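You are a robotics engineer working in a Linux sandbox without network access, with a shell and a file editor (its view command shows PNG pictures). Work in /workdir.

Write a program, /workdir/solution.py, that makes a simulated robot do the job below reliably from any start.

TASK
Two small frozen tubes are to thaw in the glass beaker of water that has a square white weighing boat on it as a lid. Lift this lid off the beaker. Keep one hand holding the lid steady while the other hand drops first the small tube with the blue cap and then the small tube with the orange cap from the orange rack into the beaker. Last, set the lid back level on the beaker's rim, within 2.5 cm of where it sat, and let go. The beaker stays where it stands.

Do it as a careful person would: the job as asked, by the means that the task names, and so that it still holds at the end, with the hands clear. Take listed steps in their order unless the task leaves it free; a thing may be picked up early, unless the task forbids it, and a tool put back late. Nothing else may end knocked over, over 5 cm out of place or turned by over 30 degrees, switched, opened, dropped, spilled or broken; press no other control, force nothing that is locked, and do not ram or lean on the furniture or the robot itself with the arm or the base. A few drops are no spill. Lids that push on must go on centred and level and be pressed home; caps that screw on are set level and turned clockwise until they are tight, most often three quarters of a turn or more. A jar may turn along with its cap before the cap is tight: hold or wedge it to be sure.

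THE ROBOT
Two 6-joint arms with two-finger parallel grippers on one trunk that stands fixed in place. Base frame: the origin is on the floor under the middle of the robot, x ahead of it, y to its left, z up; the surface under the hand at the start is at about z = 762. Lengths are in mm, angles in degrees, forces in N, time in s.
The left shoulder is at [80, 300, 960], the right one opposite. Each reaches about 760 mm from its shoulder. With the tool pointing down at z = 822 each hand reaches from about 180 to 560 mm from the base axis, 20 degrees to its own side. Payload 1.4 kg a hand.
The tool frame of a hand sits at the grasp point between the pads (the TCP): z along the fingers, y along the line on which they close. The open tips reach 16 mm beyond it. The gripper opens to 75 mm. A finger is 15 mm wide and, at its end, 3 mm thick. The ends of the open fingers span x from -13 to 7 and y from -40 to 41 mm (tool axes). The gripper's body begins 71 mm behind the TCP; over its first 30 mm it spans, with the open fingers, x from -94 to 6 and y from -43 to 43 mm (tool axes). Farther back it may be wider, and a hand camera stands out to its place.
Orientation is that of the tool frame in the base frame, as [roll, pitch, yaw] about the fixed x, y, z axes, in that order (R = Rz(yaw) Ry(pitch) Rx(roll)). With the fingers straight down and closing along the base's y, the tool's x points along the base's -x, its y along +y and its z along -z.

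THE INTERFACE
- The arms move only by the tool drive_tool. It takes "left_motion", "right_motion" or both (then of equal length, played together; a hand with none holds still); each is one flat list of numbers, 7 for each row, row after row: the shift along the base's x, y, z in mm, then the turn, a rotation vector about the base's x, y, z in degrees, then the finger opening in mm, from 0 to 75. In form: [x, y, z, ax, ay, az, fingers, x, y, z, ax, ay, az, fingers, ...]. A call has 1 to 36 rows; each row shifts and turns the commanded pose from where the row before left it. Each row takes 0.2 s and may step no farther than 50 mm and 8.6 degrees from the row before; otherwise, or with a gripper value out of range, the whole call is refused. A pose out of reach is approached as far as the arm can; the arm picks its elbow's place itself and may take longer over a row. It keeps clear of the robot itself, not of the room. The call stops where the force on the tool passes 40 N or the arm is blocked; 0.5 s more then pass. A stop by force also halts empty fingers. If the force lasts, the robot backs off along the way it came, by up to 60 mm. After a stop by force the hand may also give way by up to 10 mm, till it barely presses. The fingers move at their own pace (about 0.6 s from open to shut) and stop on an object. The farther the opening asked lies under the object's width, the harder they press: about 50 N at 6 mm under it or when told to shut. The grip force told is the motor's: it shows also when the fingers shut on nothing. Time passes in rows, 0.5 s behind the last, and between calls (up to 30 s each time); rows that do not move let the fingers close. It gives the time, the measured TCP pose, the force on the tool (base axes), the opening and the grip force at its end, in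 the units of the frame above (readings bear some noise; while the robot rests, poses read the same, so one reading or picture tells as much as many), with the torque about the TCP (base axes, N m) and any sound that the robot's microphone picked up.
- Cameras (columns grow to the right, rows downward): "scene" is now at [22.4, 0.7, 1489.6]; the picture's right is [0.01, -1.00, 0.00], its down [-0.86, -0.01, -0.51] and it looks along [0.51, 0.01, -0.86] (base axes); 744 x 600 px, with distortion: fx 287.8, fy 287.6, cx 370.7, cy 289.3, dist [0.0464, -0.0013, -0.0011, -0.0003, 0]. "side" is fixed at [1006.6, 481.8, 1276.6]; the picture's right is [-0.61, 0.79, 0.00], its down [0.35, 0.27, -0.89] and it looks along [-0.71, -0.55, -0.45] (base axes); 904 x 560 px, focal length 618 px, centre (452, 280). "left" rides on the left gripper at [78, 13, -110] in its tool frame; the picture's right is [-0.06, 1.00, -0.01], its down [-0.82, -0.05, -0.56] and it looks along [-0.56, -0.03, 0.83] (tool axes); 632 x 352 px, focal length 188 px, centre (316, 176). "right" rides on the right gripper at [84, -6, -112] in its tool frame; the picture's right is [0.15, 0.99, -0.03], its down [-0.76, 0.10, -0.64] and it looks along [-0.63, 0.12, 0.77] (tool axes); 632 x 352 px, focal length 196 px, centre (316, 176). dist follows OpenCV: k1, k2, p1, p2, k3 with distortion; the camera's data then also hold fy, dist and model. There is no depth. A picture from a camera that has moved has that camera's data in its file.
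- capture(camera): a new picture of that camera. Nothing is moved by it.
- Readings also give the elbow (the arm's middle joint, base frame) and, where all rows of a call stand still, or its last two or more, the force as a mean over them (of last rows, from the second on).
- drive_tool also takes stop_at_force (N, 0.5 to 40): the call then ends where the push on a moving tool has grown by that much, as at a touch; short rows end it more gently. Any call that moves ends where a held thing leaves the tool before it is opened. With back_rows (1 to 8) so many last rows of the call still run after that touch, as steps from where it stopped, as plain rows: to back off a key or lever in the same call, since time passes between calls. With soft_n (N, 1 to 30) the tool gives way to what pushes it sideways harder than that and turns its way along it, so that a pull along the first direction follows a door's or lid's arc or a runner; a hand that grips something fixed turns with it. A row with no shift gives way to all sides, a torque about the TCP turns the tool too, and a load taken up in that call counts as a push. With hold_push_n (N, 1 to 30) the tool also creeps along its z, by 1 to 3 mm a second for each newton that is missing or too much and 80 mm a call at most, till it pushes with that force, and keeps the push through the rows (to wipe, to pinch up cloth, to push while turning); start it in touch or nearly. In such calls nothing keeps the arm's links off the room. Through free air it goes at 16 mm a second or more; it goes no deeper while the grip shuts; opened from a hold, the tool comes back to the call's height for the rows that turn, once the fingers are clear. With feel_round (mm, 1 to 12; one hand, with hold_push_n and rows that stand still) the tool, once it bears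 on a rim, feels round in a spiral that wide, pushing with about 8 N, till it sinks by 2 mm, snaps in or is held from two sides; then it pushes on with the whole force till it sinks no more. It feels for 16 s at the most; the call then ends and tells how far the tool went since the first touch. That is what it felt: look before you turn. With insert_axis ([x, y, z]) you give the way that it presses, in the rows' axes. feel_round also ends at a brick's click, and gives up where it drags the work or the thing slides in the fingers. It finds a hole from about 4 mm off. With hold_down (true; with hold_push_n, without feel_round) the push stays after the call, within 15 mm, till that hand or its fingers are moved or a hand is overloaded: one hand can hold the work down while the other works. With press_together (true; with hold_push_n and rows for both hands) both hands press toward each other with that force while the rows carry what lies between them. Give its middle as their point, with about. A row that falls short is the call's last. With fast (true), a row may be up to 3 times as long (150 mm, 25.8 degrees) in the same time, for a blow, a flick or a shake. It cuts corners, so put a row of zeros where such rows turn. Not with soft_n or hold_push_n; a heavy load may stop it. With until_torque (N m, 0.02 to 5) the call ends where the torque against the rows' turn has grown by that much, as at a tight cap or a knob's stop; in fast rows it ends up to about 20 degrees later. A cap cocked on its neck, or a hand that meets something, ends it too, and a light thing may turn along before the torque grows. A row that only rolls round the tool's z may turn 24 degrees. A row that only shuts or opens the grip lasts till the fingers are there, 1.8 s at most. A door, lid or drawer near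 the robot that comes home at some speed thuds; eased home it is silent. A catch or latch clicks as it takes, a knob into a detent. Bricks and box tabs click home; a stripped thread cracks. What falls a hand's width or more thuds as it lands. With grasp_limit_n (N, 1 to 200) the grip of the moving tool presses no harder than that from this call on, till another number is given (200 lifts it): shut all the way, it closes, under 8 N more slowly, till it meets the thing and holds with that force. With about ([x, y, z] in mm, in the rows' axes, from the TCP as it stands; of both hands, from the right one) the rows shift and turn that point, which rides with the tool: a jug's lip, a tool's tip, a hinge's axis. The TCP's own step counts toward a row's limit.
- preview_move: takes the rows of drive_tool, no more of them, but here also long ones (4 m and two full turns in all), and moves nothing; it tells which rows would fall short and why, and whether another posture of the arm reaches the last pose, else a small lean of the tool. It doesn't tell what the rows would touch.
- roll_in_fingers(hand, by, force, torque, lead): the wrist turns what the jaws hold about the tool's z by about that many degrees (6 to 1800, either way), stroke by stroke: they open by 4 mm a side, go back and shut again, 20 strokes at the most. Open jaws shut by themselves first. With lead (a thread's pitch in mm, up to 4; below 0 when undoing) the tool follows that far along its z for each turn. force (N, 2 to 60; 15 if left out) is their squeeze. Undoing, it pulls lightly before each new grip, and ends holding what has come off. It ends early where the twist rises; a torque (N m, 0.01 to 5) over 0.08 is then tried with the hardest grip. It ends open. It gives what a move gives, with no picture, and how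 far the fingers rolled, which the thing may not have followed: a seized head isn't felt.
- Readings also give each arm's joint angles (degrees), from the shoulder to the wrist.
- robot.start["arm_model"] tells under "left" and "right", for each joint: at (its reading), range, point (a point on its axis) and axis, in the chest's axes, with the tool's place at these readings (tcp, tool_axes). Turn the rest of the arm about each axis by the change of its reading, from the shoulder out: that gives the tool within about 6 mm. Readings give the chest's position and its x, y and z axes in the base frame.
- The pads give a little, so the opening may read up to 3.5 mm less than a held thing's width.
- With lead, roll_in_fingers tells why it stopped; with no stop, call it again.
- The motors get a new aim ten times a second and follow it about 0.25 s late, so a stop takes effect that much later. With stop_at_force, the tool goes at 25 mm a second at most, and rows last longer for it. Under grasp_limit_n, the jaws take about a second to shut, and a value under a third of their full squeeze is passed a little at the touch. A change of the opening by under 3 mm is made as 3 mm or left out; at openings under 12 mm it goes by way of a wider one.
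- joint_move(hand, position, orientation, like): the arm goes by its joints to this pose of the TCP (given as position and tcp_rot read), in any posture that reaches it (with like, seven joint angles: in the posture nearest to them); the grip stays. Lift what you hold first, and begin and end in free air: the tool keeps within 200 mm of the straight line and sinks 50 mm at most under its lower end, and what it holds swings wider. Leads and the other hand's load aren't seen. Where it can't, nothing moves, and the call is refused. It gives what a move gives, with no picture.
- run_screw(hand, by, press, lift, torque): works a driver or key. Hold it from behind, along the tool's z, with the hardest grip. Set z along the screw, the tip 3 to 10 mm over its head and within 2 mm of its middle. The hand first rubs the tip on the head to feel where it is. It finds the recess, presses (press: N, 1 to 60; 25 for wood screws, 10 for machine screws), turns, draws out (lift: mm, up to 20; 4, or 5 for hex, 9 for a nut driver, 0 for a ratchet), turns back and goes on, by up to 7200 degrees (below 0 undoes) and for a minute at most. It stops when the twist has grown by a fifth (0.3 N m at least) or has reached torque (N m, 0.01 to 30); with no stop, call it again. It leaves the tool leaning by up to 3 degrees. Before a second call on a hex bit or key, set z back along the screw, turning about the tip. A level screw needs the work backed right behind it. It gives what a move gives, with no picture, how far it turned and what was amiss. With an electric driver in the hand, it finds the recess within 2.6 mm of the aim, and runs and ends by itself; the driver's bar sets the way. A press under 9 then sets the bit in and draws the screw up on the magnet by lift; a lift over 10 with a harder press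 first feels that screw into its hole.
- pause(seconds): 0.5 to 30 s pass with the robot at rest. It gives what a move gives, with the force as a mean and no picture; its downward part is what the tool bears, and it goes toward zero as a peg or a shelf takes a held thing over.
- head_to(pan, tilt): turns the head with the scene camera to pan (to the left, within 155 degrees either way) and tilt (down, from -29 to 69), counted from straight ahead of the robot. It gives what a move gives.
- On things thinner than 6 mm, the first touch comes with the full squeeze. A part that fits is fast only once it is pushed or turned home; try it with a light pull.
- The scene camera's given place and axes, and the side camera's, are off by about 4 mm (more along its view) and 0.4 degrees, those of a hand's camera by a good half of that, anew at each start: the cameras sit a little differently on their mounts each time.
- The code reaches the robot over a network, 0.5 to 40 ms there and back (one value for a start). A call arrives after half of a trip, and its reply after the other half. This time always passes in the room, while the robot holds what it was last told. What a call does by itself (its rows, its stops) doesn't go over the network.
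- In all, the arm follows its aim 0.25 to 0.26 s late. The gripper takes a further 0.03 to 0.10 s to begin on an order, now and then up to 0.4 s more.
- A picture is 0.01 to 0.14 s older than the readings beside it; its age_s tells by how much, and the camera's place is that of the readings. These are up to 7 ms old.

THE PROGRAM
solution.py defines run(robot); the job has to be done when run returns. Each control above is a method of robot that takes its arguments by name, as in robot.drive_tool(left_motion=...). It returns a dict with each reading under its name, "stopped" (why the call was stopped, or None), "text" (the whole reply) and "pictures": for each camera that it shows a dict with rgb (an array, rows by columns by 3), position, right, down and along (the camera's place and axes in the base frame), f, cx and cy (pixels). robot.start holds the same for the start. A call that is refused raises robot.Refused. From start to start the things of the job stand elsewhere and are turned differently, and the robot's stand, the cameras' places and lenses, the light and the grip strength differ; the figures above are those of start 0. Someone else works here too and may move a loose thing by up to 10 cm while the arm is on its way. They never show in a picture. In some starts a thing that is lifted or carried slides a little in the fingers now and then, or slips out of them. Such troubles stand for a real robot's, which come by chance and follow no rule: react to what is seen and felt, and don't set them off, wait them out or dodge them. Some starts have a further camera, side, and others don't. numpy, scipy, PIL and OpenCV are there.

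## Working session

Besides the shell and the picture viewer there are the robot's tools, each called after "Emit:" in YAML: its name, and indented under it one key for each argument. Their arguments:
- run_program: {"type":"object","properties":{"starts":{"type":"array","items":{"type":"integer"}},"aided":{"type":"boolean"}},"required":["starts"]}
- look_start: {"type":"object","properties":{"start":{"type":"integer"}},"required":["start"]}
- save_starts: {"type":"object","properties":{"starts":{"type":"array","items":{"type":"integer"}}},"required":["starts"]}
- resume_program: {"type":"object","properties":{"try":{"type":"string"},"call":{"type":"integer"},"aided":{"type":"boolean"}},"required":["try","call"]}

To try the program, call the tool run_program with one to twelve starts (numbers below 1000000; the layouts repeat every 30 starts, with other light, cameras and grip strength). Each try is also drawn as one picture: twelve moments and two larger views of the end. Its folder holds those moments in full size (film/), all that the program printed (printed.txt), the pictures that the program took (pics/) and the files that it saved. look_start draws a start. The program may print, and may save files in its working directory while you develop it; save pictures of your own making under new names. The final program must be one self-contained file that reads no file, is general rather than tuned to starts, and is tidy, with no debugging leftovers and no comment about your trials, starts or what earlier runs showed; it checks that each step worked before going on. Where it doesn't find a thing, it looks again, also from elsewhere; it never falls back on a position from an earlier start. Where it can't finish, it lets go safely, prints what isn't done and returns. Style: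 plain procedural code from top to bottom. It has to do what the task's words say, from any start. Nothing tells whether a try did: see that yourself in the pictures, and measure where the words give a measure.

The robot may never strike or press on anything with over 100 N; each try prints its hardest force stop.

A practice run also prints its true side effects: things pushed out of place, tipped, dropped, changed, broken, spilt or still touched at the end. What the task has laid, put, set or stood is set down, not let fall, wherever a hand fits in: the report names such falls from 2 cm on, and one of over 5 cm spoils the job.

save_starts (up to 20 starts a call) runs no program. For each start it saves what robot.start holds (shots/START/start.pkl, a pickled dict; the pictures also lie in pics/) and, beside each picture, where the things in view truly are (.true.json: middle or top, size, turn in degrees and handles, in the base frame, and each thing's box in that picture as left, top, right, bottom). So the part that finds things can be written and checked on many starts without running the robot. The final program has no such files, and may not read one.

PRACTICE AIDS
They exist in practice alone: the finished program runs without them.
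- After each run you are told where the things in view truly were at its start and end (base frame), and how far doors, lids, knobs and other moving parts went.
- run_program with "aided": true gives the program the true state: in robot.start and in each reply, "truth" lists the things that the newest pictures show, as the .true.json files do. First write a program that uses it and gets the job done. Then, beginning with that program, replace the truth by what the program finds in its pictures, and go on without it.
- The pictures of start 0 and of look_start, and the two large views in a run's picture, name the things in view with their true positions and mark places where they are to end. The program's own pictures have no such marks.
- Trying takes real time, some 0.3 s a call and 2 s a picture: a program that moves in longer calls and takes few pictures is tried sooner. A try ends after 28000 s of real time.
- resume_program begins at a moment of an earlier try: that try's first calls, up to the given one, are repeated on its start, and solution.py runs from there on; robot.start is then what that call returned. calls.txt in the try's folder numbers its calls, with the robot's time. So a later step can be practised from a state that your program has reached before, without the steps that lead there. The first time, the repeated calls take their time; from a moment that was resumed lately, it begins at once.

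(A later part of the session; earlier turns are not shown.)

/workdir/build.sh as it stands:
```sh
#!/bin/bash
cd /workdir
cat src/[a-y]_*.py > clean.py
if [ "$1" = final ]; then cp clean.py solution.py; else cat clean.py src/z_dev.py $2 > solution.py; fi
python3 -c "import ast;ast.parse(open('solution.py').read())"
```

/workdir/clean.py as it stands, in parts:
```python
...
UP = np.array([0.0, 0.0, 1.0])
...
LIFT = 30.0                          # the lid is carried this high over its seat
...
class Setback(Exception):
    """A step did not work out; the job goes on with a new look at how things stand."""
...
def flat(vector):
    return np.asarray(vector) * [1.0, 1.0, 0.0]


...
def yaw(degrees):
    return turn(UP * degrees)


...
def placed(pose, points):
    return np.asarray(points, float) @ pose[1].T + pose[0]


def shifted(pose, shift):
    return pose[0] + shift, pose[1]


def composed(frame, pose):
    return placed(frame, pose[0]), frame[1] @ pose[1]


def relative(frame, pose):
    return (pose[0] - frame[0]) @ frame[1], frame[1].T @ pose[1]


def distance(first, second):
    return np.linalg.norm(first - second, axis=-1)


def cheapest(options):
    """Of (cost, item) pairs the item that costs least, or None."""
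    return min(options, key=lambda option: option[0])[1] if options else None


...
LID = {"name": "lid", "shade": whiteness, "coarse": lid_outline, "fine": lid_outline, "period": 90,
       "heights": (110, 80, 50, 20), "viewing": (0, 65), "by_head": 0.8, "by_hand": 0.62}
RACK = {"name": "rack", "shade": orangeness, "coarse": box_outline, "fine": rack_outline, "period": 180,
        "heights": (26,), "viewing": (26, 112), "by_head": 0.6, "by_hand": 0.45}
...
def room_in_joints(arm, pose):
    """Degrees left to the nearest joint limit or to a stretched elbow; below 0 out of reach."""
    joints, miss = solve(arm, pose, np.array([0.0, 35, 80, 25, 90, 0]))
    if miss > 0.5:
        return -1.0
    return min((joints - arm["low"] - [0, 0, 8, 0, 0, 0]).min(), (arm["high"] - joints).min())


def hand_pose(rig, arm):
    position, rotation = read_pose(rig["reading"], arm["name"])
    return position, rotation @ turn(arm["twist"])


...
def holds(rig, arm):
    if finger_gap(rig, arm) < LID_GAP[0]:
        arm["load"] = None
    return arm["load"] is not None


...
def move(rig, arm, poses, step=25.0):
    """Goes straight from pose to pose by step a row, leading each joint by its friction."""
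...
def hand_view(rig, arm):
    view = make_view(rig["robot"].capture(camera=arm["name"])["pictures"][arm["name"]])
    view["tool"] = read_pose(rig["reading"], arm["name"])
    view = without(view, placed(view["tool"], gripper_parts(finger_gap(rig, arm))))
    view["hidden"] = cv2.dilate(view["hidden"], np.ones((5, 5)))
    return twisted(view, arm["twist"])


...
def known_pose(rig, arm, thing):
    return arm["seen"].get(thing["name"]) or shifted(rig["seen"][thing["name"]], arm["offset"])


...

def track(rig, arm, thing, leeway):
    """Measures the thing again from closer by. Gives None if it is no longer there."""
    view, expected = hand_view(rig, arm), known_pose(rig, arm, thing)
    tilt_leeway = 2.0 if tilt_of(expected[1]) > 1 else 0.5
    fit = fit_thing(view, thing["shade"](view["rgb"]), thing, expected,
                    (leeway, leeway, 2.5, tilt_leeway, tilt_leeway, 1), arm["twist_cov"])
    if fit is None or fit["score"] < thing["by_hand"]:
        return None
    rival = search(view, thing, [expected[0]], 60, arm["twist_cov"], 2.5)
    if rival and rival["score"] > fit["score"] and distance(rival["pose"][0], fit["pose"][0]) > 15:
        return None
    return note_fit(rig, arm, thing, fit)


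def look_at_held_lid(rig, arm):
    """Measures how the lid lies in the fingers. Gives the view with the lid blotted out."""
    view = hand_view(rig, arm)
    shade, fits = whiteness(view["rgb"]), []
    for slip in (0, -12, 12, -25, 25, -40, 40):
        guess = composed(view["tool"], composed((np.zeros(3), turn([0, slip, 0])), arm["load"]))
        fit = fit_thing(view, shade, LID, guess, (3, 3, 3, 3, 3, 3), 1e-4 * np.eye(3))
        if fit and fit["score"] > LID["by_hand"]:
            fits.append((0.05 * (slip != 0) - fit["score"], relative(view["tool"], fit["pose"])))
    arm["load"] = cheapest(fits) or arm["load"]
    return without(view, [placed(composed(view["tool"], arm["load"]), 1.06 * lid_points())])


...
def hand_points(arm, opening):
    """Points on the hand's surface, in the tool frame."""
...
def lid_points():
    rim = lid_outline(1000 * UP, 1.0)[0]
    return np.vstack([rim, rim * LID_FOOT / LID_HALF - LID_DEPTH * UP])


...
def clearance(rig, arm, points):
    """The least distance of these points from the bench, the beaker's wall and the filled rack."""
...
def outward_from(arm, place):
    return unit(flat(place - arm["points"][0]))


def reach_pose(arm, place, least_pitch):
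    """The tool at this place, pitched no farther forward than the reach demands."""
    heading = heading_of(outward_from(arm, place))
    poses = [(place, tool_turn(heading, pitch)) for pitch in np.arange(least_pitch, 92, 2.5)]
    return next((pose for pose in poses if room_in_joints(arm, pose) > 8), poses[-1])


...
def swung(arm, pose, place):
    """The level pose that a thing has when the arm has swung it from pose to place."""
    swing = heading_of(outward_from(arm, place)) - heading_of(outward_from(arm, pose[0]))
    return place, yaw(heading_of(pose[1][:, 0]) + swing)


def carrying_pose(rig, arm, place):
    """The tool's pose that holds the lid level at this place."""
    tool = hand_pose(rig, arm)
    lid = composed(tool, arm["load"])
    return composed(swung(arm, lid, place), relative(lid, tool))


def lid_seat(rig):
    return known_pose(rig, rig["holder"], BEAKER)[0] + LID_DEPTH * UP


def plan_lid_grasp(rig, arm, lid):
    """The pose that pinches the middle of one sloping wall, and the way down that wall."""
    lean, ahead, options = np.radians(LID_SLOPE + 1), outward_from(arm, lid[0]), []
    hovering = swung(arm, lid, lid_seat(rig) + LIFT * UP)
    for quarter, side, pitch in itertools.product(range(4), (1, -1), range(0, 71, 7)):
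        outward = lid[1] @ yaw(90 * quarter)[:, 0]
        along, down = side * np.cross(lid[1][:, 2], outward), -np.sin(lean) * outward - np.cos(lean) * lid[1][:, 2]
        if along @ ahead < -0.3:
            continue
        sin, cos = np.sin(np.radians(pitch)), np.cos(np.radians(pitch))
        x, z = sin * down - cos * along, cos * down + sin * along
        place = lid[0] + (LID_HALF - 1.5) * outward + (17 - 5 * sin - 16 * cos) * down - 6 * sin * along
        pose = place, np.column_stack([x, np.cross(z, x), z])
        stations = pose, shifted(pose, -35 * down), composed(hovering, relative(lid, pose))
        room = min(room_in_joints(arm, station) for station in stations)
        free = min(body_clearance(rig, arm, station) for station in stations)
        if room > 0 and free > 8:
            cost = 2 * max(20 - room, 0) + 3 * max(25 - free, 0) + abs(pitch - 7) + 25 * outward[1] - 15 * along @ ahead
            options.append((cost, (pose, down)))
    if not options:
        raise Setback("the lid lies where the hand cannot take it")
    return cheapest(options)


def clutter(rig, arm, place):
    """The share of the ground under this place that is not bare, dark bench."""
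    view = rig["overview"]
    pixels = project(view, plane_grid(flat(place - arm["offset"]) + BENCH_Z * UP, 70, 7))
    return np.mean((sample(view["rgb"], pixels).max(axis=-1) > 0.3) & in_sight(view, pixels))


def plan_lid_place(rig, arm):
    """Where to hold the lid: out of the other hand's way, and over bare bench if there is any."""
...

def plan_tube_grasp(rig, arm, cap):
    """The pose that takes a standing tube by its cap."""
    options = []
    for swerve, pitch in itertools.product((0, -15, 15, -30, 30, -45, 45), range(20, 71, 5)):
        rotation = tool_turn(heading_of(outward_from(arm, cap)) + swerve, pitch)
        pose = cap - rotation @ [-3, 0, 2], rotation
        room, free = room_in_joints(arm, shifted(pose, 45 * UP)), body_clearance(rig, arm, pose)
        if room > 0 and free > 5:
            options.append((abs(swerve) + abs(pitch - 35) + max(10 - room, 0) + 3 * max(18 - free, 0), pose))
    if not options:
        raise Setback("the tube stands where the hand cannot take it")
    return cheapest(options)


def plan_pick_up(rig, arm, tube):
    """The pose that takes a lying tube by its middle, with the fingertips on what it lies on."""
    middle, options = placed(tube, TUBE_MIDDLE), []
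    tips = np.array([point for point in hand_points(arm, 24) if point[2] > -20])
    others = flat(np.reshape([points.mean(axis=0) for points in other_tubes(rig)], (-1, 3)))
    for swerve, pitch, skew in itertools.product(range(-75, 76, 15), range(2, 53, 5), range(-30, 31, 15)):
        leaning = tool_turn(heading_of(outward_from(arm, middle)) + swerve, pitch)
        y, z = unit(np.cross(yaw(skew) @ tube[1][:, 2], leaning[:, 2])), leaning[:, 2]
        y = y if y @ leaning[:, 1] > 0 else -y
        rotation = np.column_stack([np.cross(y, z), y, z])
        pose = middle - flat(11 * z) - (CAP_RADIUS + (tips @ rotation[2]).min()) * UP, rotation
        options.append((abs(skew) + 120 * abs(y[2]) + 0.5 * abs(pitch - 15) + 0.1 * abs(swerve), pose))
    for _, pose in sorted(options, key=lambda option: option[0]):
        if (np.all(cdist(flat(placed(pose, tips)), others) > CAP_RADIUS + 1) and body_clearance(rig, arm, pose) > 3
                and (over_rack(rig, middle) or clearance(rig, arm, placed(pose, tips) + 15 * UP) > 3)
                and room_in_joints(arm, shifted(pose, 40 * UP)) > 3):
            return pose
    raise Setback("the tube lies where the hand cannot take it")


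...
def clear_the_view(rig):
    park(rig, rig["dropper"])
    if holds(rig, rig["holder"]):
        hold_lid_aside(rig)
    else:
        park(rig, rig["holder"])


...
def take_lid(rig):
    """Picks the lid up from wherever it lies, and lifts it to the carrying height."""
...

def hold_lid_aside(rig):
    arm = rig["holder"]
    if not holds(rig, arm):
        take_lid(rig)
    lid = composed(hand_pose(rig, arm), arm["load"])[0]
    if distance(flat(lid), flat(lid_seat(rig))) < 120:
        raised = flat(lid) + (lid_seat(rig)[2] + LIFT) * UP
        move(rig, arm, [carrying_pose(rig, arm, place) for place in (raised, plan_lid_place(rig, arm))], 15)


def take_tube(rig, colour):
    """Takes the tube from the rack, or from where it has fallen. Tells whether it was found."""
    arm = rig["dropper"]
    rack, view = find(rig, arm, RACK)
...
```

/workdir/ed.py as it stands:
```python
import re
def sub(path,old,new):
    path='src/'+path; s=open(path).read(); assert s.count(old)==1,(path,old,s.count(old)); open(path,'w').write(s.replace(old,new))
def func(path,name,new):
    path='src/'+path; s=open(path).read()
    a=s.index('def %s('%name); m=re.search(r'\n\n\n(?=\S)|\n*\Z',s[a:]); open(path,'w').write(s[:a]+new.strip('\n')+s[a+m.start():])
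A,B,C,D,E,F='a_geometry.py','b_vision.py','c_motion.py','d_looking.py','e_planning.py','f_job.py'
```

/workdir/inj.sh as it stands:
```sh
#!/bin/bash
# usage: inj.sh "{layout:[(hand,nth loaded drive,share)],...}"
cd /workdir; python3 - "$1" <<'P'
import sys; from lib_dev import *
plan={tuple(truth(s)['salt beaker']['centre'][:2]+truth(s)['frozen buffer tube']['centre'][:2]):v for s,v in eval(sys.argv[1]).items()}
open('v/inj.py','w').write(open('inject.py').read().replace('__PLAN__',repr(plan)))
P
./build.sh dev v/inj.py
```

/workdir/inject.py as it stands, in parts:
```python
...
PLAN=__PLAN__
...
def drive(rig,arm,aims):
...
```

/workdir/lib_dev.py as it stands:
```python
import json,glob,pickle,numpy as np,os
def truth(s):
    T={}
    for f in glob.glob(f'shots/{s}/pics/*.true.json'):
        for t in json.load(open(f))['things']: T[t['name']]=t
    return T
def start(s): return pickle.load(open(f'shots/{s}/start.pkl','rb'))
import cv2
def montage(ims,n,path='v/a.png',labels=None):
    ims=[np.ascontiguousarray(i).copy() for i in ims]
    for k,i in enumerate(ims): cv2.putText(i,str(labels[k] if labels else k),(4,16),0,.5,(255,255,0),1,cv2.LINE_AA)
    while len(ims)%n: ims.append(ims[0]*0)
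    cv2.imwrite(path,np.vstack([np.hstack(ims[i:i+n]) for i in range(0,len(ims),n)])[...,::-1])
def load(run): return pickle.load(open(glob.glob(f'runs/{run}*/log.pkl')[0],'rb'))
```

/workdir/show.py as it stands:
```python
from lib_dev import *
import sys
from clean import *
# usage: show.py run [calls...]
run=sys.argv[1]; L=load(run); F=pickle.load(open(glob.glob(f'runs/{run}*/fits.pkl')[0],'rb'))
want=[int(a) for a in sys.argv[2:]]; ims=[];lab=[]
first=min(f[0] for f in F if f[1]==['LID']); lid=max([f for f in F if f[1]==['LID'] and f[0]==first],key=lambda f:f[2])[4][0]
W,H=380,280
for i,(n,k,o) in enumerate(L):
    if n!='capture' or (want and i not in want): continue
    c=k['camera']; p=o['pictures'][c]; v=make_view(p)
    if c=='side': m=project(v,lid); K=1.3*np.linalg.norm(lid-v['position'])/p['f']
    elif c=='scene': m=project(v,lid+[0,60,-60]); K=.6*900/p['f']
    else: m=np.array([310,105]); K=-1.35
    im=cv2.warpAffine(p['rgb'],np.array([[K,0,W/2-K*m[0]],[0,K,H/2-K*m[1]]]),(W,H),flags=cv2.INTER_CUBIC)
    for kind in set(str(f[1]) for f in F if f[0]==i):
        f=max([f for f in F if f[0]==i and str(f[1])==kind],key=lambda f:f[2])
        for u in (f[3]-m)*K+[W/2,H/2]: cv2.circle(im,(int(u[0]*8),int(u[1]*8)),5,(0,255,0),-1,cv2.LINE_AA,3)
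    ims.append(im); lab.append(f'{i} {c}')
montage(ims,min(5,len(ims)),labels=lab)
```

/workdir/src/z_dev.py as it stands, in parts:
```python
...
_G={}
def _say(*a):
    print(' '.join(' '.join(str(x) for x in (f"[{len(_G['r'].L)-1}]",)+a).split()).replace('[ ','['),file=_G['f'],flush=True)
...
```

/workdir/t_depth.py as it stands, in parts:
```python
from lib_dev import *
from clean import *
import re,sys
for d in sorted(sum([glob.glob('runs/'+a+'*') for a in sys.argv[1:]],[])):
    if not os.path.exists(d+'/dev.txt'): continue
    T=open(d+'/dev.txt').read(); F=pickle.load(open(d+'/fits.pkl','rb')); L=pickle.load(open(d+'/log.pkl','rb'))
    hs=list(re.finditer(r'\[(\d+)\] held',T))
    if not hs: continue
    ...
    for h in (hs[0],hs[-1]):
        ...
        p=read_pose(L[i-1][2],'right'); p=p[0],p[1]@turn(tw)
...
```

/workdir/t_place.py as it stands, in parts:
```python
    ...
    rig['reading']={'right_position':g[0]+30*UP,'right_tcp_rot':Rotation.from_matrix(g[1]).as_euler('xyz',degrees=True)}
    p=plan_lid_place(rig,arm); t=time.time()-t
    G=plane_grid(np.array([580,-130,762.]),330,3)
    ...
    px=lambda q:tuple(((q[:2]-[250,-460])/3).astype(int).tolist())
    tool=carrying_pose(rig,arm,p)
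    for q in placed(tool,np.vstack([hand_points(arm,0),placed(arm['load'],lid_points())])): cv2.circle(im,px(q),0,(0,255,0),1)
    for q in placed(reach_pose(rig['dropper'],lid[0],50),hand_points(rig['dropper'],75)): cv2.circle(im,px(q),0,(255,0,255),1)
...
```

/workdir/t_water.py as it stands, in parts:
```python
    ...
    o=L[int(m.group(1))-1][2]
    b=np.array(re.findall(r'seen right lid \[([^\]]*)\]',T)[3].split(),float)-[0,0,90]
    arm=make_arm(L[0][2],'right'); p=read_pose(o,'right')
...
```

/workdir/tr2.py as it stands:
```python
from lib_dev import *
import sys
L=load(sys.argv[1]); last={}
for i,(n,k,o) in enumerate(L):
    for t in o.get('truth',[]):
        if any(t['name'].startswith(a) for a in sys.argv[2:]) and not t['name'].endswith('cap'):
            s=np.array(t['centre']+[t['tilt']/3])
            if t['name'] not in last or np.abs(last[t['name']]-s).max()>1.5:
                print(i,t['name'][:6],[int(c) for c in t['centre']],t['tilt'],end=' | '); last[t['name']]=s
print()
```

View /workdir/v/a.png

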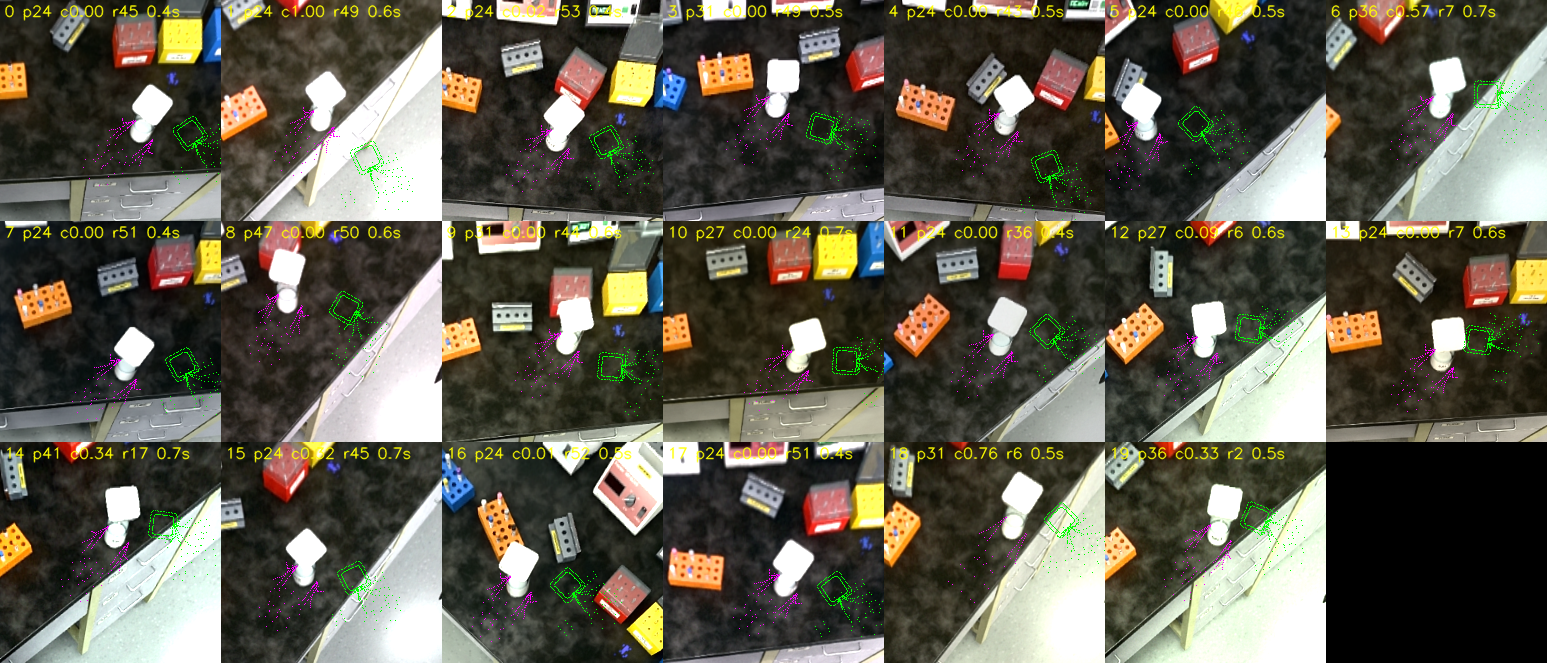

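```bash
cd /workdir && python3 - <<'P'
from ed import *
s=open('src/'+E).read()
a=s.index('def plan_lid_grasp'); b=s.index('def clutter'); c=s.index('def plan_tube_grasp')
open('src/'+E,'w').write(s[:a]+s[b:c]+s[a:b]+s[c:])
sub(E,'BENCH_Z * UP, 70, 7))','BENCH_Z * UP, 84, 7))')
func(E,'plan_lid_place','''
def holding_poses(rig, arm, lid, tool):
    """(cost, tool pose) for holding the lid aside: out of the other hand's way, and best over bare bench."""
    hovering, other, options = lid_seat(rig) + LIFT * UP, rig["dropper"], []
    stations = hovering - 30 * UP, hovering + 30 * UP, known_pose(rig, arm, RACK)[0] + 90 * UP
    taken = np.vstack([placed(reach_pose(other, station, 50), hand_points(other, 75)) for station in stations])
    carried = np.vstack([hand_points(arm, 0), placed(relative(tool, lid), lid_points())])
    for bearing, away in itertools.product(range(-140, -19, 12), (120, 140, 165, 200)):
        place = hovering + away * yaw(bearing) @ outward_from(arm, hovering)
        pose = composed(swung(arm, lid, place), relative(lid, tool))
        if room_in_joints(arm, pose) > 0 and clearance(rig, arm, placed(pose, carried)) > 20:
            crowding = max(60 - cdist(placed(pose, carried), taken).min(), 0)
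            options.append((100 * clutter(rig, arm, place) + 4 * crowding + 0.1 * away, pose))
    return options
''')
sub(E,'''            options.append((cost, (pose, down)))
    if not options:
        raise Setback("the lid lies where the hand cannot take it")
    return cheapest(options)''','''            options.append((cost, (pose, down)))
    options = [(cost + 0.4 * holding, grasp) for cost, grasp in ranked(options)[:6]
               for holding, _ in holding_poses(rig, arm, lid, grasp[0])]
    if not options:
        raise Setback("the lid lies where the hand cannot take it")
    return cheapest(options)''')
sub(E,'in sorted(options, key=lambda option: option[0]):','in ranked(options):')
func(A,'cheapest','''
def ranked(options):
    return sorted(options, key=lambda option: option[0])


def cheapest(options):
    """Of (cost, item) pairs the item that costs least, or None."""
    return ranked(options)[0][1] if options else None
''')
func(F,'hold_lid_aside','''
def hold_lid_aside(rig):
    arm = rig["holder"]
    if not holds(rig, arm):
        take_lid(rig)
    tool = hand_pose(rig, arm)
    lid = composed(tool, arm["load"])
    if distance(flat(lid[0]), flat(lid_seat(rig))) < 105:
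        aside = cheapest(holding_poses(rig, arm, lid, tool))
        if aside is None:
            raise Setback("there is no room to hold the lid aside")
        move(rig, arm, [carrying_pose(rig, arm, flat(lid[0]) + (lid_seat(rig)[2] + LIFT) * UP), aside], 15)
''')
s=open('t_place.py').read().replace("p=plan_lid_place(rig,arm)","tool=cheapest(holding_poses(rig,arm,lid,g)); p=composed(tool,arm['load'])[0]").replace("    tool=carrying_pose(rig,arm,p)\n","")
open('t_place.py','w').write(s)
P
./build.sh; python3 t_place.py
```

```text
(no output)
```

View /workdir/v/a.png

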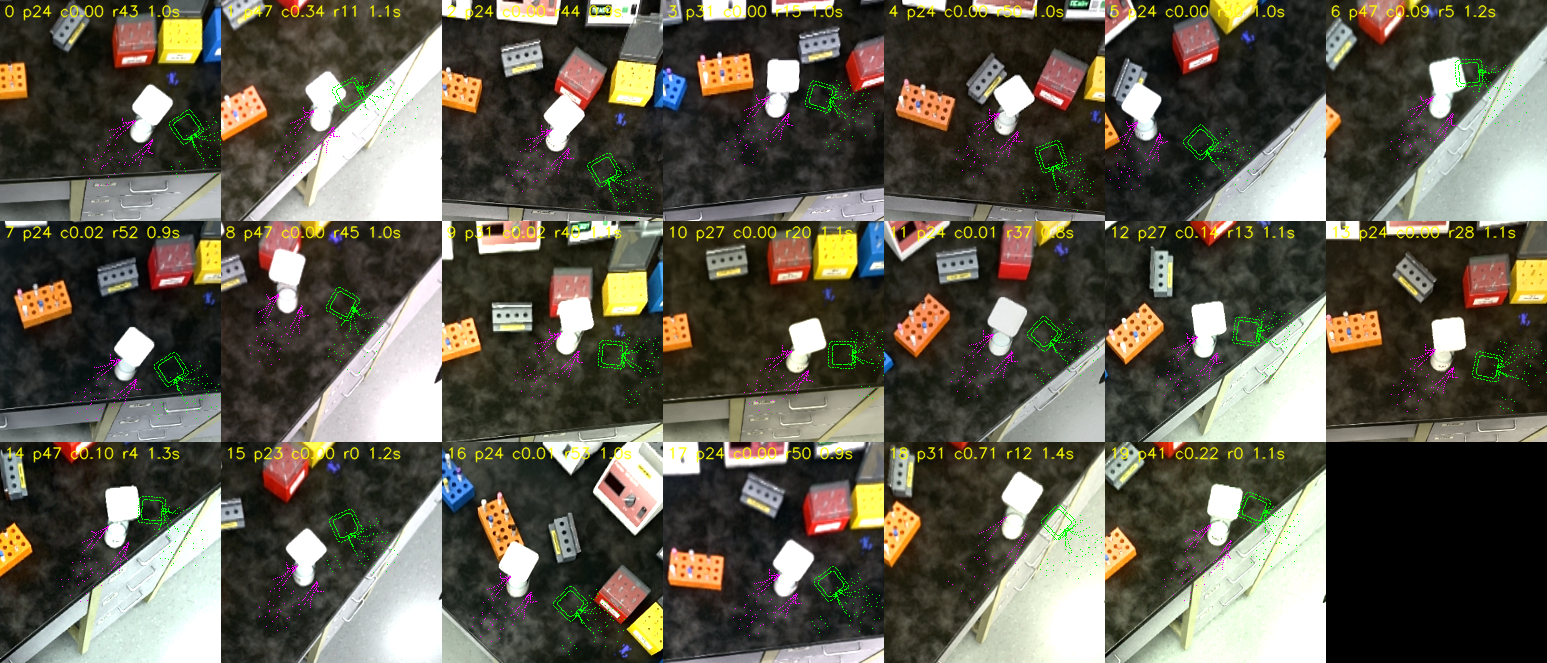

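```bash
cd /workdir && python3 - <<'P'
from ed import *
sub(E,'4 * crowding + 0.1 * away','4 * crowding + 0.15 * away')
sub(D,'''def track(rig, arm, thing, leeway):
    """Measures the thing again from closer by. Gives None if it is no longer there."""
    view, expected = hand_view(rig, arm), known_pose(rig, arm, thing)
''','''def edge_on(view, pose):
    """Whether the camera is too low to measure the top face of a thing at this pose."""
    return (view["position"] - pose[0]) @ pose[1][:, 2] < 15


def track(rig, arm, thing, leeway):
    """Measures the thing again from closer by. Gives None if it is no longer there."""
    view, expected = hand_view(rig, arm), known_pose(rig, arm, thing)
    if edge_on(view, expected):
        return expected
''')
sub(D,'''        if fit and fit["score"] > LID["by_hand"]:
''','''        if fit and fit["score"] > LID["by_hand"] and not edge_on(view, composed(view["tool"], arm["load"])):
''')
P
cat >> inject.py <<'P'
def _plan(rig,kind):
    drive.__name__
    key=_G.setdefault('key',min(PLAN,key=lambda k:distance(np.array(k,float),np.r_[rig['seen']['beaker'][0][:2],rig['seen']['rack'][0][:2]])))
    for p in PLAN[key]:
        if p[0]==kind and p not in _G.setdefault('used',[]): _G['used'].append(p); _say('INJECT',p); return np.array([p[1],p[2],0.])
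def _shift(rig,names,d):
    if d is None: return
    for seen in (rig['seen'],rig['holder']['seen'],rig['dropper']['seen']):
        for n in names:
            if n in seen: seen[n]=shifted(seen[n],d)
def _hook(name,before):
    fn=globals()[name]
    def w(rig,*a): before(rig,*a); return fn(rig,*a)
    globals()[name]=w
def _far(rig):
    d=_plan(rig,'far')
    if d is not None: rig['holder']['low'][2]+=d[0]; rig['dropper']['low'][2]+=d[1]
_hook('take_lid',_far)
_hook('take_lid',lambda rig:_shift(rig,['lid','beaker'],_plan(rig,'lid early')))
_hook('plan_tube_grasp',lambda rig,*a:None)
_hook('take_tube',lambda rig,c:_shift(rig,['rack'],_plan(rig,'rack early '+c)))
_hook('drop_tube',lambda rig,c:_shift(rig,['beaker'],_plan(rig,'beaker '+c)))
_hook('put_lid_back',lambda rig:_shift(rig,['beaker'],_plan(rig,'beaker last')))
_find=find
def find(rig,arm,thing):
    pose,view=_find(rig,arm,thing); d=_plan(rig,thing['name']+' late')
    if d is None: return pose,view
    _shift(rig,['rack'] if thing is RACK else ['lid','beaker'],d)
    return shifted(pose,d),dict(view,position=view['position']+d)
P
./inj.sh "{8:[('far',22,12)],2:[('lid early',-60,75),('rack early blue',60,-75),('beaker orange',20,95)],11:[('lid late',-30,-55),('rack late',25,30),('beaker last',-60,40)],14:[('beaker late',-45,50),('rack early orange',-40,-85)]}"
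```

```text
(no output)
```

Emit:
run_program:
  starts: [98,92,101,104]
  aided: true

```text
start 98: the program ran to its end; ended at 129 s after 71 calls; force stops 0; side effects: none; picture: runs/013_start98/film.png
truly, at the start (base frame, mm): weighing boat middle [674.0, -3.0, 853.0], turned 74.0 degrees; frozen buffer tube middle [561.0, 302.0, 777.0], turned -134.0 degrees; salt beaker middle [674.0, -3.0, 798.0], turned 74.0 degrees; master mix tube middle [591.0, 264.0, 777.0], turned 171.0 degrees; cell suspension tube cap middle [441.0, 403.0, 801.0], turned -25.0 degrees; library tube cap middle [403.0, 433.0, 801.0], turned -19.0 degrees; dna tube cap middle [365.0, 462.0, 801.0], turned -63.0 degrees; cell suspension tube middle [441.0, 403.0, 777.0], turned -25.0 degrees; water blank tube cap middle [531.0, 339.0, 801.0], turned -76.0 degrees; library tube middle [403.0, 433.0, 777.0], turned -19.0 degrees; frozen buffer tube cap middle [561.0, 302.0, 801.0], turned -134.0 degrees; dna tube middle [365.0, 462.0, 777.0], turned -63.0 degrees; water blank tube middle [531.0, 339.0, 777.0], turned -76.0 degrees; master mix tube cap middle [591.0, 264.0, 801.0], turned 171.0 degrees
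truly, at the end (base frame, mm): weighing boat middle [692.0, 3.0, 853.0], turned 74.0 degrees; frozen buffer tube middle [680.0, -6.0, 763.0], turned -133.0 degrees; salt beaker middle [674.0, -3.0, 798.0], turned 74.0 degrees; master mix tube middle [666.0, -9.0, 769.0], turned 154.0 degrees; dna tube cap middle [365.0, 462.0, 801.0], turned -63.0 degrees; library tube cap middle [403.0, 433.0, 801.0], turned -19.0 degrees; cell suspension tube cap middle [441.0, 403.0, 801.0], turned -25.0 degrees; dna tube middle [365.0, 462.0, 777.0], turned -63.0 degrees; library tube middle [403.0, 433.0, 777.0], turned -19.0 degrees; bead tube cap middle [395.0, 500.0, 801.0], turned -49.0 degrees; fresh tube cap middle [433.0, 471.0, 801.0], turned -55.0 degrees; used tip pot middle [246.0, 526.0, 803.0], turned -41.0 degrees; cell suspension tube middle [441.0, 403.0, 777.0], turned -25.0 degrees; digest tube cap middle [471.0, 441.0, 801.0], turned -61.0 degrees; sample rack middle [427.0, 444.0, 766.0], turned -38.0 degrees; bead tube middle [395.0, 500.0, 777.0], turned -49.0 degrees
truly, parts that move: small tip box lid turns from 0 (shut) to 115 (open) degrees: -0 at the start, -0 to -0 on the way, -0 at the end; mini spinner power switch turns from 0 (shut) to 22 (open) degrees: 22 at the start, 22 to 22 on the way, 22 at the end; block heater heat dial turns from 0 (shut) to 240 (open) degrees: 0 at the start, 0 to 0 on the way, 0 at the end
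Done: both tubes are in the beaker, and the lid is back on it.

start 92: the program ran to its end; ended at 172 s after 91 calls; force stops 0; side effects: none; picture: runs/013_start92/film.png
truly, at the start (base frame, mm): weighing boat middle [488.0, -144.0, 860.0], turned -133.0 degrees; frozen buffer tube middle [612.0, 179.0, 784.0], turned 7.0 degrees; salt beaker middle [488.0, -144.0, 805.0], turned -133.0 degrees; master mix tube middle [601.0, 132.0, 784.0], turned 150.0 degrees; cell suspension tube cap middle [620.0, 351.0, 808.0], turned -78.0 degrees; medium pipette tip middle [624.0, -322.0, 787.0], turned -4.0 degrees; medium pipette tip middle [618.0, -370.0, 787.0], turned -4.0 degrees; cell suspension tube middle [620.0, 351.0, 784.0], turned -78.0 degrees; water blank tube cap middle [624.0, 225.0, 808.0], turned -129.0 degrees; small pipette tip middle [627.0, -236.0, 786.0], turned -37.0 degrees; small pipette tip middle [621.0, -203.0, 786.0], turned -37.0 degrees; frozen buffer tube cap middle [612.0, 179.0, 808.0], turned 7.0 degrees; water blank tube middle [624.0, 225.0, 784.0], turned -129.0 degrees; medium pipette tip middle [645.0, -349.0, 787.0], turned -4.0 degrees; medium tip box middle [643.0, -361.0, 782.0], turned -97.0 degrees; medium pipette tip middle [639.0, -397.0, 787.0], turned -4.0 degrees
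truly, at the end (base frame, mm): weighing boat middle [492.0, -143.0, 860.0], turned -133.0 degrees; frozen buffer tube middle [495.0, -153.0, 770.0], turned -88.0 degrees; salt beaker middle [488.0, -144.0, 805.0], turned -133.0 degrees; master mix tube middle [494.0, -137.0, 775.0], turned 50.0 degrees; frozen buffer tube cap middle [471.0, -154.0, 770.0], turned -88.0 degrees; master mix tube cap middle [509.0, -155.0, 782.0], turned 50.0 degrees; cell suspension tube cap middle [620.0, 351.0, 808.0], turned -78.0 degrees; medium pipette tip middle [618.0, -370.0, 787.0], turned -4.0 degrees; library tube cap middle [621.0, 399.0, 808.0], turned -72.0 degrees; large pipette tip middle [611.0, -458.0, 798.0], turned -4.0 degrees; medium pipette tip middle [624.0, -322.0, 787.0], turned -4.0 degrees; dna tube cap middle [622.0, 447.0, 808.0], turned -116.0 degrees; cell suspension tube middle [620.0, 351.0, 784.0], turned -78.0 degrees; library tube middle [621.0, 399.0, 784.0], turned -72.0 degrees; large pipette tip middle [609.0, -506.0, 798.0], turned -4.0 degrees; water blank tube cap middle [624.0, 226.0, 808.0], turned -129.0 degrees
truly, parts that move: small tip box lid turns from 0 (shut) to 115 (open) degrees: -0 at the start, -0 to -0 on the way, -0 at the end
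Setback: the left hand does not see the beaker
Setback: the left hand does not see the beaker
Done: both tubes are in the beaker, and the lid is back on it.

start 101: the program ran to its end; ended at 159 s after 92 calls; force stops 0; side effects: none; picture: runs/013_start101/film.png
truly, at the start (base frame, mm): weighing boat middle [532.0, -145.0, 868.0], turned 62.0 degrees; frozen buffer tube middle [559.0, 72.0, 792.0], turned 0.0 degrees; salt beaker middle [532.0, -145.0, 813.0], turned 62.0 degrees; master mix tube middle [594.0, 41.0, 792.0], turned -177.0 degrees; dna tube cap middle [400.0, 282.0, 816.0], turned -73.0 degrees; bead tube cap middle [435.0, 314.0, 816.0], turned -59.0 degrees; library tube cap middle [432.0, 246.0, 816.0], turned -29.0 degrees; dna tube middle [400.0, 282.0, 792.0], turned -73.0 degrees; fresh tube cap middle [467.0, 278.0, 816.0], turned -65.0 degrees; bead tube middle [435.0, 314.0, 792.0], turned -59.0 degrees; library tube middle [432.0, 246.0, 792.0], turned -29.0 degrees; fresh tube middle [467.0, 278.0, 792.0], turned -65.0 degrees; sample rack middle [458.0, 253.0, 781.0], turned -48.0 degrees; cell suspension tube cap middle [464.0, 210.0, 816.0], turned -35.0 degrees; digest tube cap middle [499.0, 242.0, 816.0], turned -71.0 degrees; cell suspension tube middle [464.0, 210.0, 792.0], turned -35.0 degrees
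truly, at the end (base frame, mm): weighing boat middle [533.0, -144.0, 868.0], turned 60.0 degrees; frozen buffer tube middle [535.0, -157.0, 778.0], turned -100.0 degrees; salt beaker middle [532.0, -145.0, 813.0], turned 62.0 degrees; master mix tube middle [544.0, -147.0, 784.0], turned 5.0 degrees; used tip pot middle [314.0, 446.0, 818.0], turned -51.0 degrees; dna tube cap middle [400.0, 282.0, 816.0], turned -73.0 degrees; bead tube cap middle [435.0, 314.0, 816.0], turned -59.0 degrees; dna tube middle [400.0, 282.0, 792.0], turned -73.0 degrees; library tube cap middle [432.0, 246.0, 816.0], turned -29.0 degrees; bead tube middle [435.0, 314.0, 792.0], turned -59.0 degrees; fresh tube cap middle [467.0, 278.0, 816.0], turned -65.0 degrees; library tube middle [432.0, 246.0, 792.0], turned -29.0 degrees; fresh tube middle [467.0, 278.0, 792.0], turned -65.0 degrees; cell suspension tube cap middle [464.0, 210.0, 816.0], turned -35.0 degrees; sample rack middle [458.0, 253.0, 781.0], turned -48.0 degrees; digest tube cap middle [499.0, 242.0, 816.0], turned -71.0 degrees
truly, parts that move: small tip box lid turns from 0 (shut) to 115 (open) degrees: -0 at the start, -0 to -0 on the way, -0 at the end
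Setback: the lid is no longer where it was
Setback: the rack is no longer where it was
Setback: the right hand does not see the beaker
Done: both tubes are in the beaker, and the lid is back on it.

start 104: the program ran to its end; ended at 154 s after 84 calls; force stops 0; side effects: none; picture: runs/013_start104/film.png
truly, at the start (base frame, mm): weighing boat middle [615.0, -134.0, 865.0], turned -83.0 degrees; frozen buffer tube middle [533.0, 190.0, 789.0], turned -5.0 degrees; salt beaker middle [615.0, -134.0, 810.0], turned -83.0 degrees; master mix tube middle [562.0, 152.0, 789.0], turned -7.0 degrees; cell suspension tube cap middle [428.0, 334.0, 814.0], turned -35.0 degrees; library tube cap middle [396.0, 369.0, 814.0], turned -29.0 degrees; cell suspension tube middle [428.0, 334.0, 789.0], turned -35.0 degrees; digest tube cap middle [464.0, 366.0, 814.0], turned -71.0 degrees; library tube middle [396.0, 369.0, 789.0], turned -29.0 degrees; fresh tube cap middle [432.0, 401.0, 814.0], turned -65.0 degrees; dna tube cap middle [364.0, 405.0, 814.0], turned -73.0 degrees; sample rack middle [422.0, 377.0, 778.0], turned -48.0 degrees; digest tube middle [464.0, 366.0, 789.0], turned -71.0 degrees; fresh tube middle [432.0, 401.0, 789.0], turned -65.0 degrees; dna tube middle [364.0, 405.0, 789.0], turned -73.0 degrees; water blank tube cap middle [503.0, 228.0, 814.0], turned -78.0 degrees
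truly, at the end (base frame, mm): weighing boat middle [613.0, -135.0, 865.0], turned -83.0 degrees; frozen buffer tube middle [619.0, -131.0, 775.0], turned 56.0 degrees; salt beaker middle [615.0, -134.0, 810.0], turned -82.0 degrees; master mix tube middle [611.0, -138.0, 781.0], turned -110.0 degrees; dna tube cap middle [364.0, 405.0, 814.0], turned -73.0 degrees; library tube cap middle [396.0, 369.0, 814.0], turned -29.0 degrees; cell suspension tube cap middle [428.0, 334.0, 814.0], turned -35.0 degrees; bead tube cap middle [400.0, 437.0, 814.0], turned -59.0 degrees; dna tube middle [364.0, 405.0, 789.0], turned -73.0 degrees; fresh tube cap middle [432.0, 401.0, 814.0], turned -65.0 degrees; library tube middle [396.0, 369.0, 789.0], turned -29.0 degrees; digest tube cap middle [464.0, 366.0, 814.0], turned -71.0 degrees; cell suspension tube middle [428.0, 334.0, 789.0], turned -35.0 degrees; bead tube middle [400.0, 437.0, 789.0], turned -59.0 degrees; sample rack middle [422.0, 377.0, 778.0], turned -48.0 degrees; fresh tube middle [432.0, 401.0, 789.0], turned -65.0 degrees
truly, parts that move: small tip box lid turns from 0 (shut) to 115 (open) degrees: -0 at the start, -0 to -0 on the way, -0 at the end
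Setback: the beaker is no longer under the tube
Setback: the left hand does not see the beaker
Done: both tubes are in the beaker, and the lid is back on it.
```

```bash
cd /workdir && grep -E 'right|held' runs/013_start98/dev.txt | cut -c1-150; python3 tr2.py 013_start98 weighing salt; python3 t_depth.py 013; python3 show.py 013_start98 $(grep -E 'seen right|held' runs/013_start98/dev.txt | sed 's/\].*//;s/\[//' | uniq) 14 12
```

```text
[2] move right 6.1 to [294.8 -349.8 1012. ] p 15 err [-0.6 0.1 0.4] w 74.9
[7] move right 13.7 to [623.5 -25.1 937. ] p 52 err [2.9 0.1 2.6] w 74.9
[8] seen right lid [672. 1.6 871.9] y76 t0 85 tw [1. 3.1 -1. ] [85, 83, 48, 31]
[9] move right 18.8 to [653.4 -49.3 908.4] p 65 err [-1. -0.5 -1.3] w 33.1
[11] move right 21.0 to [655.6 -40.6 887.3] p 65 err [0.3 0.8 0. ] w 33.1
[13] move right 23.2 to [657.8 -32.3 867. ] p 65 err [0.1 -1.3 0.3] w 33.1
[15] fingers right (0.0,) 2.2 17.6
[16] move right 28.4 to [658.8 -32.9 899.2] p 66 err [0.6 -0.7 -7.6] w 2.2
[17] held [672.7 0.9 894. ] y76 t1 [9. 34.7 9.3] [33, 6, 37, 22, 19, 39, 23]
[18] move right 32.4 to [651.7 -193.8 899.2] p 66 err [-1.4 0.6 -0.6] w 2.2
[59] move right 109.9 to [658.8 -32.9 899.2] p 66 err [-0.2 -0.4 -2.4] w 2.2
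[60] held [671.8 1.3 899.3] y76 t0 [9. 34.7 9.3] [38, 41, 36, 25, 33, 39, 26]
[60] seen right beaker [691.7 2.6 852.5] y4 t0 53 tw [1. 3.1 -1. ] [38, 41, 36, 25, 33, 39, 26, 53, 16]
[61] move right 111.9 to [678.1 -31.8 899.8] p 66 err [-1.1 -0.2 -0.9] w 2.2
[62] held [690.6 2.4 901.4] y75 t0 [9. 34.7 9.3] [49, 17, 39, 21, 24, 39, 36]
[62] seen right beaker [688.2 1.9 853. ] y4 t0 48 tw [1. 3.1 -1. ] [49, 17, 39, 21, 24, 39, 36, 48, 15]
[63] move right 114.1 to [676.4 -32.2 879.8] p 66 err [-1.2 0.3 -0.7] w 2.2
[64] held [688.8 2.5 881.6] y75 t0 [9. 34.7 9.3] [27, 21, 40, 36, 33, 31, 34]
[65] move right 116.0 to [676.4 -32.2 869.8] p 66 err [-0.3 0.1 0.1] w 2.2
[66] held [689.7 2.3 872.6] y75 t0 [9. 34.7 9.3] [49, 45, 43, 36, 19, 37, 18]
[67] fingers right (32.0,) 32.4 0.0
[68] move right 120.1 to [669.8 -47.9 911.9] p 66 err [0.9 -0.2 -1.8] w 32.4
[69] move right 123.6 to [653.7 -15. 937.6] p 57 err [-0.8 -0.2 -2.2] w 74.9
[70] seen right lid [689.4 5.8 874.6] y74 t1 79 tw [1.2 3.1 -0.9] [79, 51, 42, 53]
[71] move right 129.2 to [294.8 -349.8 1012. ] p 15 err [-0.5 -0.5 1. ] w 74.9
0 weighi [674, -3, 853] 0 | 0 salt b [674, -3, 798] 0 | 15 weighi [676, -1, 853] 0 | 16 weighi [676, -1, 875] 0 | 18 weighi [673, -161, 883] 1 | 59 weighi [675, 1, 880] 0 | 61 weighi [693, 3, 882] 0 | 63 weighi [691, 2, 862] 0 | 65 weighi [692, 3, 853] 1 | 
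013_101 depth [14.0, 7.2] p 23 cam 102 sc [99, 93, 91] F 12.7 | 013_104 depth [14.0, 13.2] p 40 cam 42 sc [98, 93, 79] F 14.1 | 013_92 depth [16.0, 15.6] p 23 cam 89 sc [85, 92, 93] F 11.7 | 013_98 depth [16.0, 10.8] p 66 cam -38 sc [85] F 17.8 | 
```

View /workdir/v/a.png

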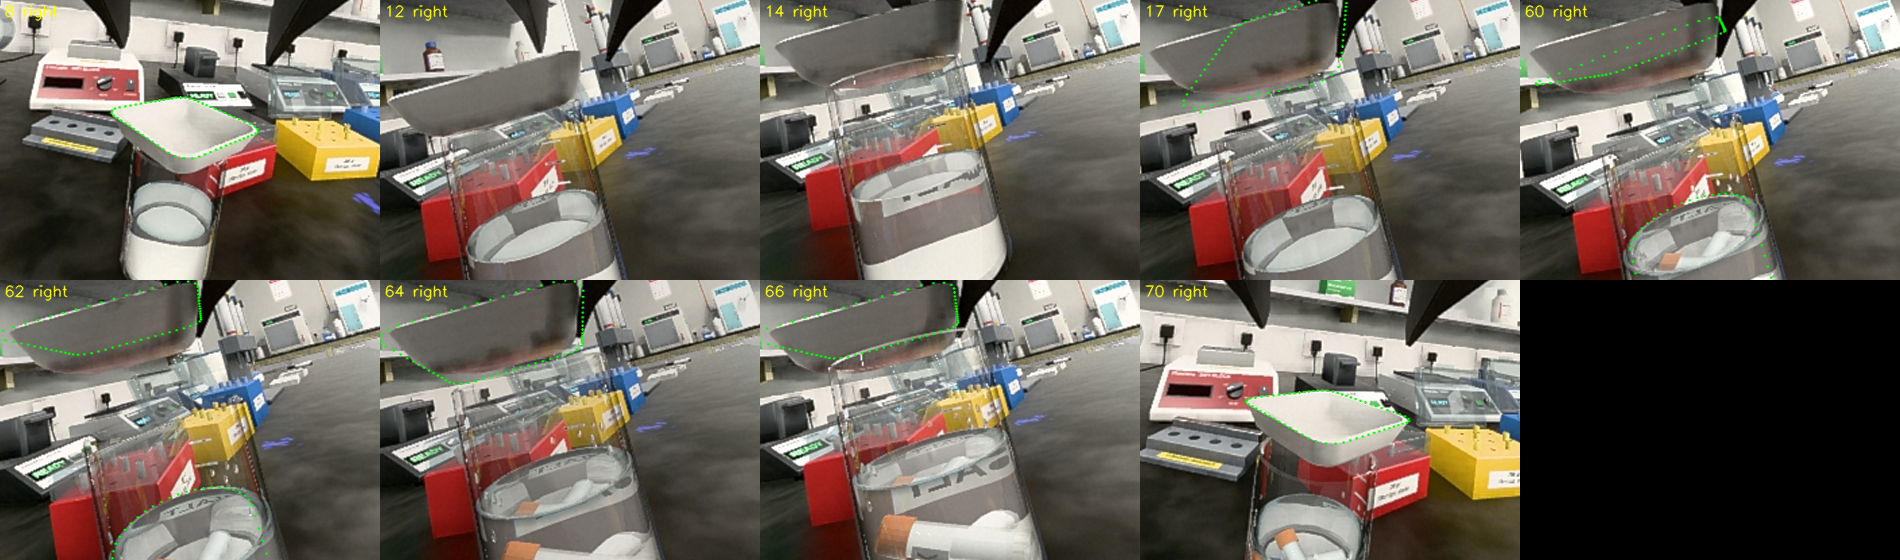

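```bash
cd /workdir && cat > t_seat.py <<'P'
from lib_dev import *
from clean import *
import re,sys
np.set_printoptions(precision=0,suppress=True)
for d in sorted(sum([glob.glob('runs/'+a+'*') for a in sys.argv[1:]],[])):
    if not os.path.exists(d+'/dev.txt'): continue
    T=open(d+'/dev.txt').read(); L=pickle.load(open(d+'/log.pkl','rb'))
    v=lambda s:np.array(s.split(),float)
    b=re.findall(r'seen right beaker \[([^\]]*)\] \S+ \S+ (\d+)',T)
    if not b: continue
    a=v(re.findall(r'seen right lid \[([^\]]*)\]',T[:T.index('held')])[-1]); e=v(re.findall(r'seen right lid \[([^\]]*)\]',T)[-1])
    tr=[np.array(t['centre']) for n,k,o in L for t in o.get('truth',[]) if t['name']=='weighing boat']
    p=re.findall(r'move right .* p (\d+)',T[:T.index('held')])[-1]
    f=lambda x:','.join(str(int(round(c))) for c in x)
    print(d[5:].replace('start',''),'p'+p,'meas',f((v(b[-1][0])-a)[:2]),'s'+b[-1][1],'chk',f(e-a),'true',f((tr[-1]-tr[0])[:2]) if tr else '-','L',re.findall(r'seen left beaker \[[^\]]*\] \S+ \S+ (\d+)',T))
P
python3 t_seat.py 007 008 009 011 012 013
```

```text
007_37 p24 meas -1,0 s78 chk -2,1,0 true - L ['84', '73']
007_46 p24 meas 1,0 s80 chk -2,-4,3 true - L ['84', '55']
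008_1235 p24 meas 0,-1 s67 chk 8,2,3 true - L ['93', '85']
008_303 p31 meas -1,0 s61 chk -1,-1,-1 true - L ['68', '62']
008_31 p24 meas -1,-1 s66 chk 1,-4,1 true - L ['86', '79']
008_38 p47 meas 6,0 s69 chk 9,1,0 true - L ['67', '73']
008_4512 p27 meas 0,0 s74 chk 1,1,3 true - L ['68', '75']
008_5416 p24 meas 0,-2 s70 chk -2,0,3 true - L ['89', '75']
008_70009 p36 meas 5,0 s52 chk 4,0,0 true - L ['92', '76']
008_900018 p27 meas 1,0 s72 chk 5,-3,0 true - L ['68', '70']
009_60 p24 meas -1,-2 s78 chk -2,-2,4 true 2,1 L ['90', '66']
009_65 p24 meas 1,0 s74 chk 2,0,0 true -2,0 L ['95', '80']
009_67 p24 meas -2,0 s87 chk -2,-4,1 true 0,-1 L ['83', '70']
009_68 p47 meas 8,1 s76 chk 9,-1,1 true 5,-2 L ['49', '74']
009_79 p35 meas 2,1 s63 chk 6,3,0 true 3,2 L ['91', '76']
011_61 p24 meas 0,-1 s83 chk 4,-5,2 true 2,2 L ['86']
011_63 p31 meas -2,-1 s72 chk 4,0,0 true 2,1 L ['69', '67']
011_67 p24 meas -2,-1 s75 chk -2,-1,1 true 0,2 L ['87', '62']
011_70 p27 meas -1,0 s57 chk 0,3,7 true 0,-1 L ['75', '58', '59']
011_75 p24 meas 0,-1 s69 chk 3,-5,2 true 2,1 L ['87', '69']
011_79 p36 meas 7,-11 s67 chk 12,-6,-1 true 7,-7 L ['89', '78', '80', '74', '76', '81']
012_61 p25 meas -1,-1 s78 chk 3,-5,2 true 1,1 L ['86', '79']
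012_64 p24 meas -2,1 s67 chk 8,-8,-1 true 3,0 L ['72', '87']
012_79 p35 meas 1,0 s63 chk 6,4,-1 true 2,4 L ['91', '76']
013_101 p24 meas 0,1 s75 chk 3,2,0 true 1,1 L ['75', '81', '70']
013_104 p41 meas 1,-2 s67 chk -3,-6,1 true -2,-1 L ['78', '88', '73']
013_92 p24 meas 2,1 s63 chk 9,-4,-1 true 4,1 L ['80', '73']
013_98 p66 meas 16,0 s48 chk 17,4,3 true 18,6 L ['70', '84']
```

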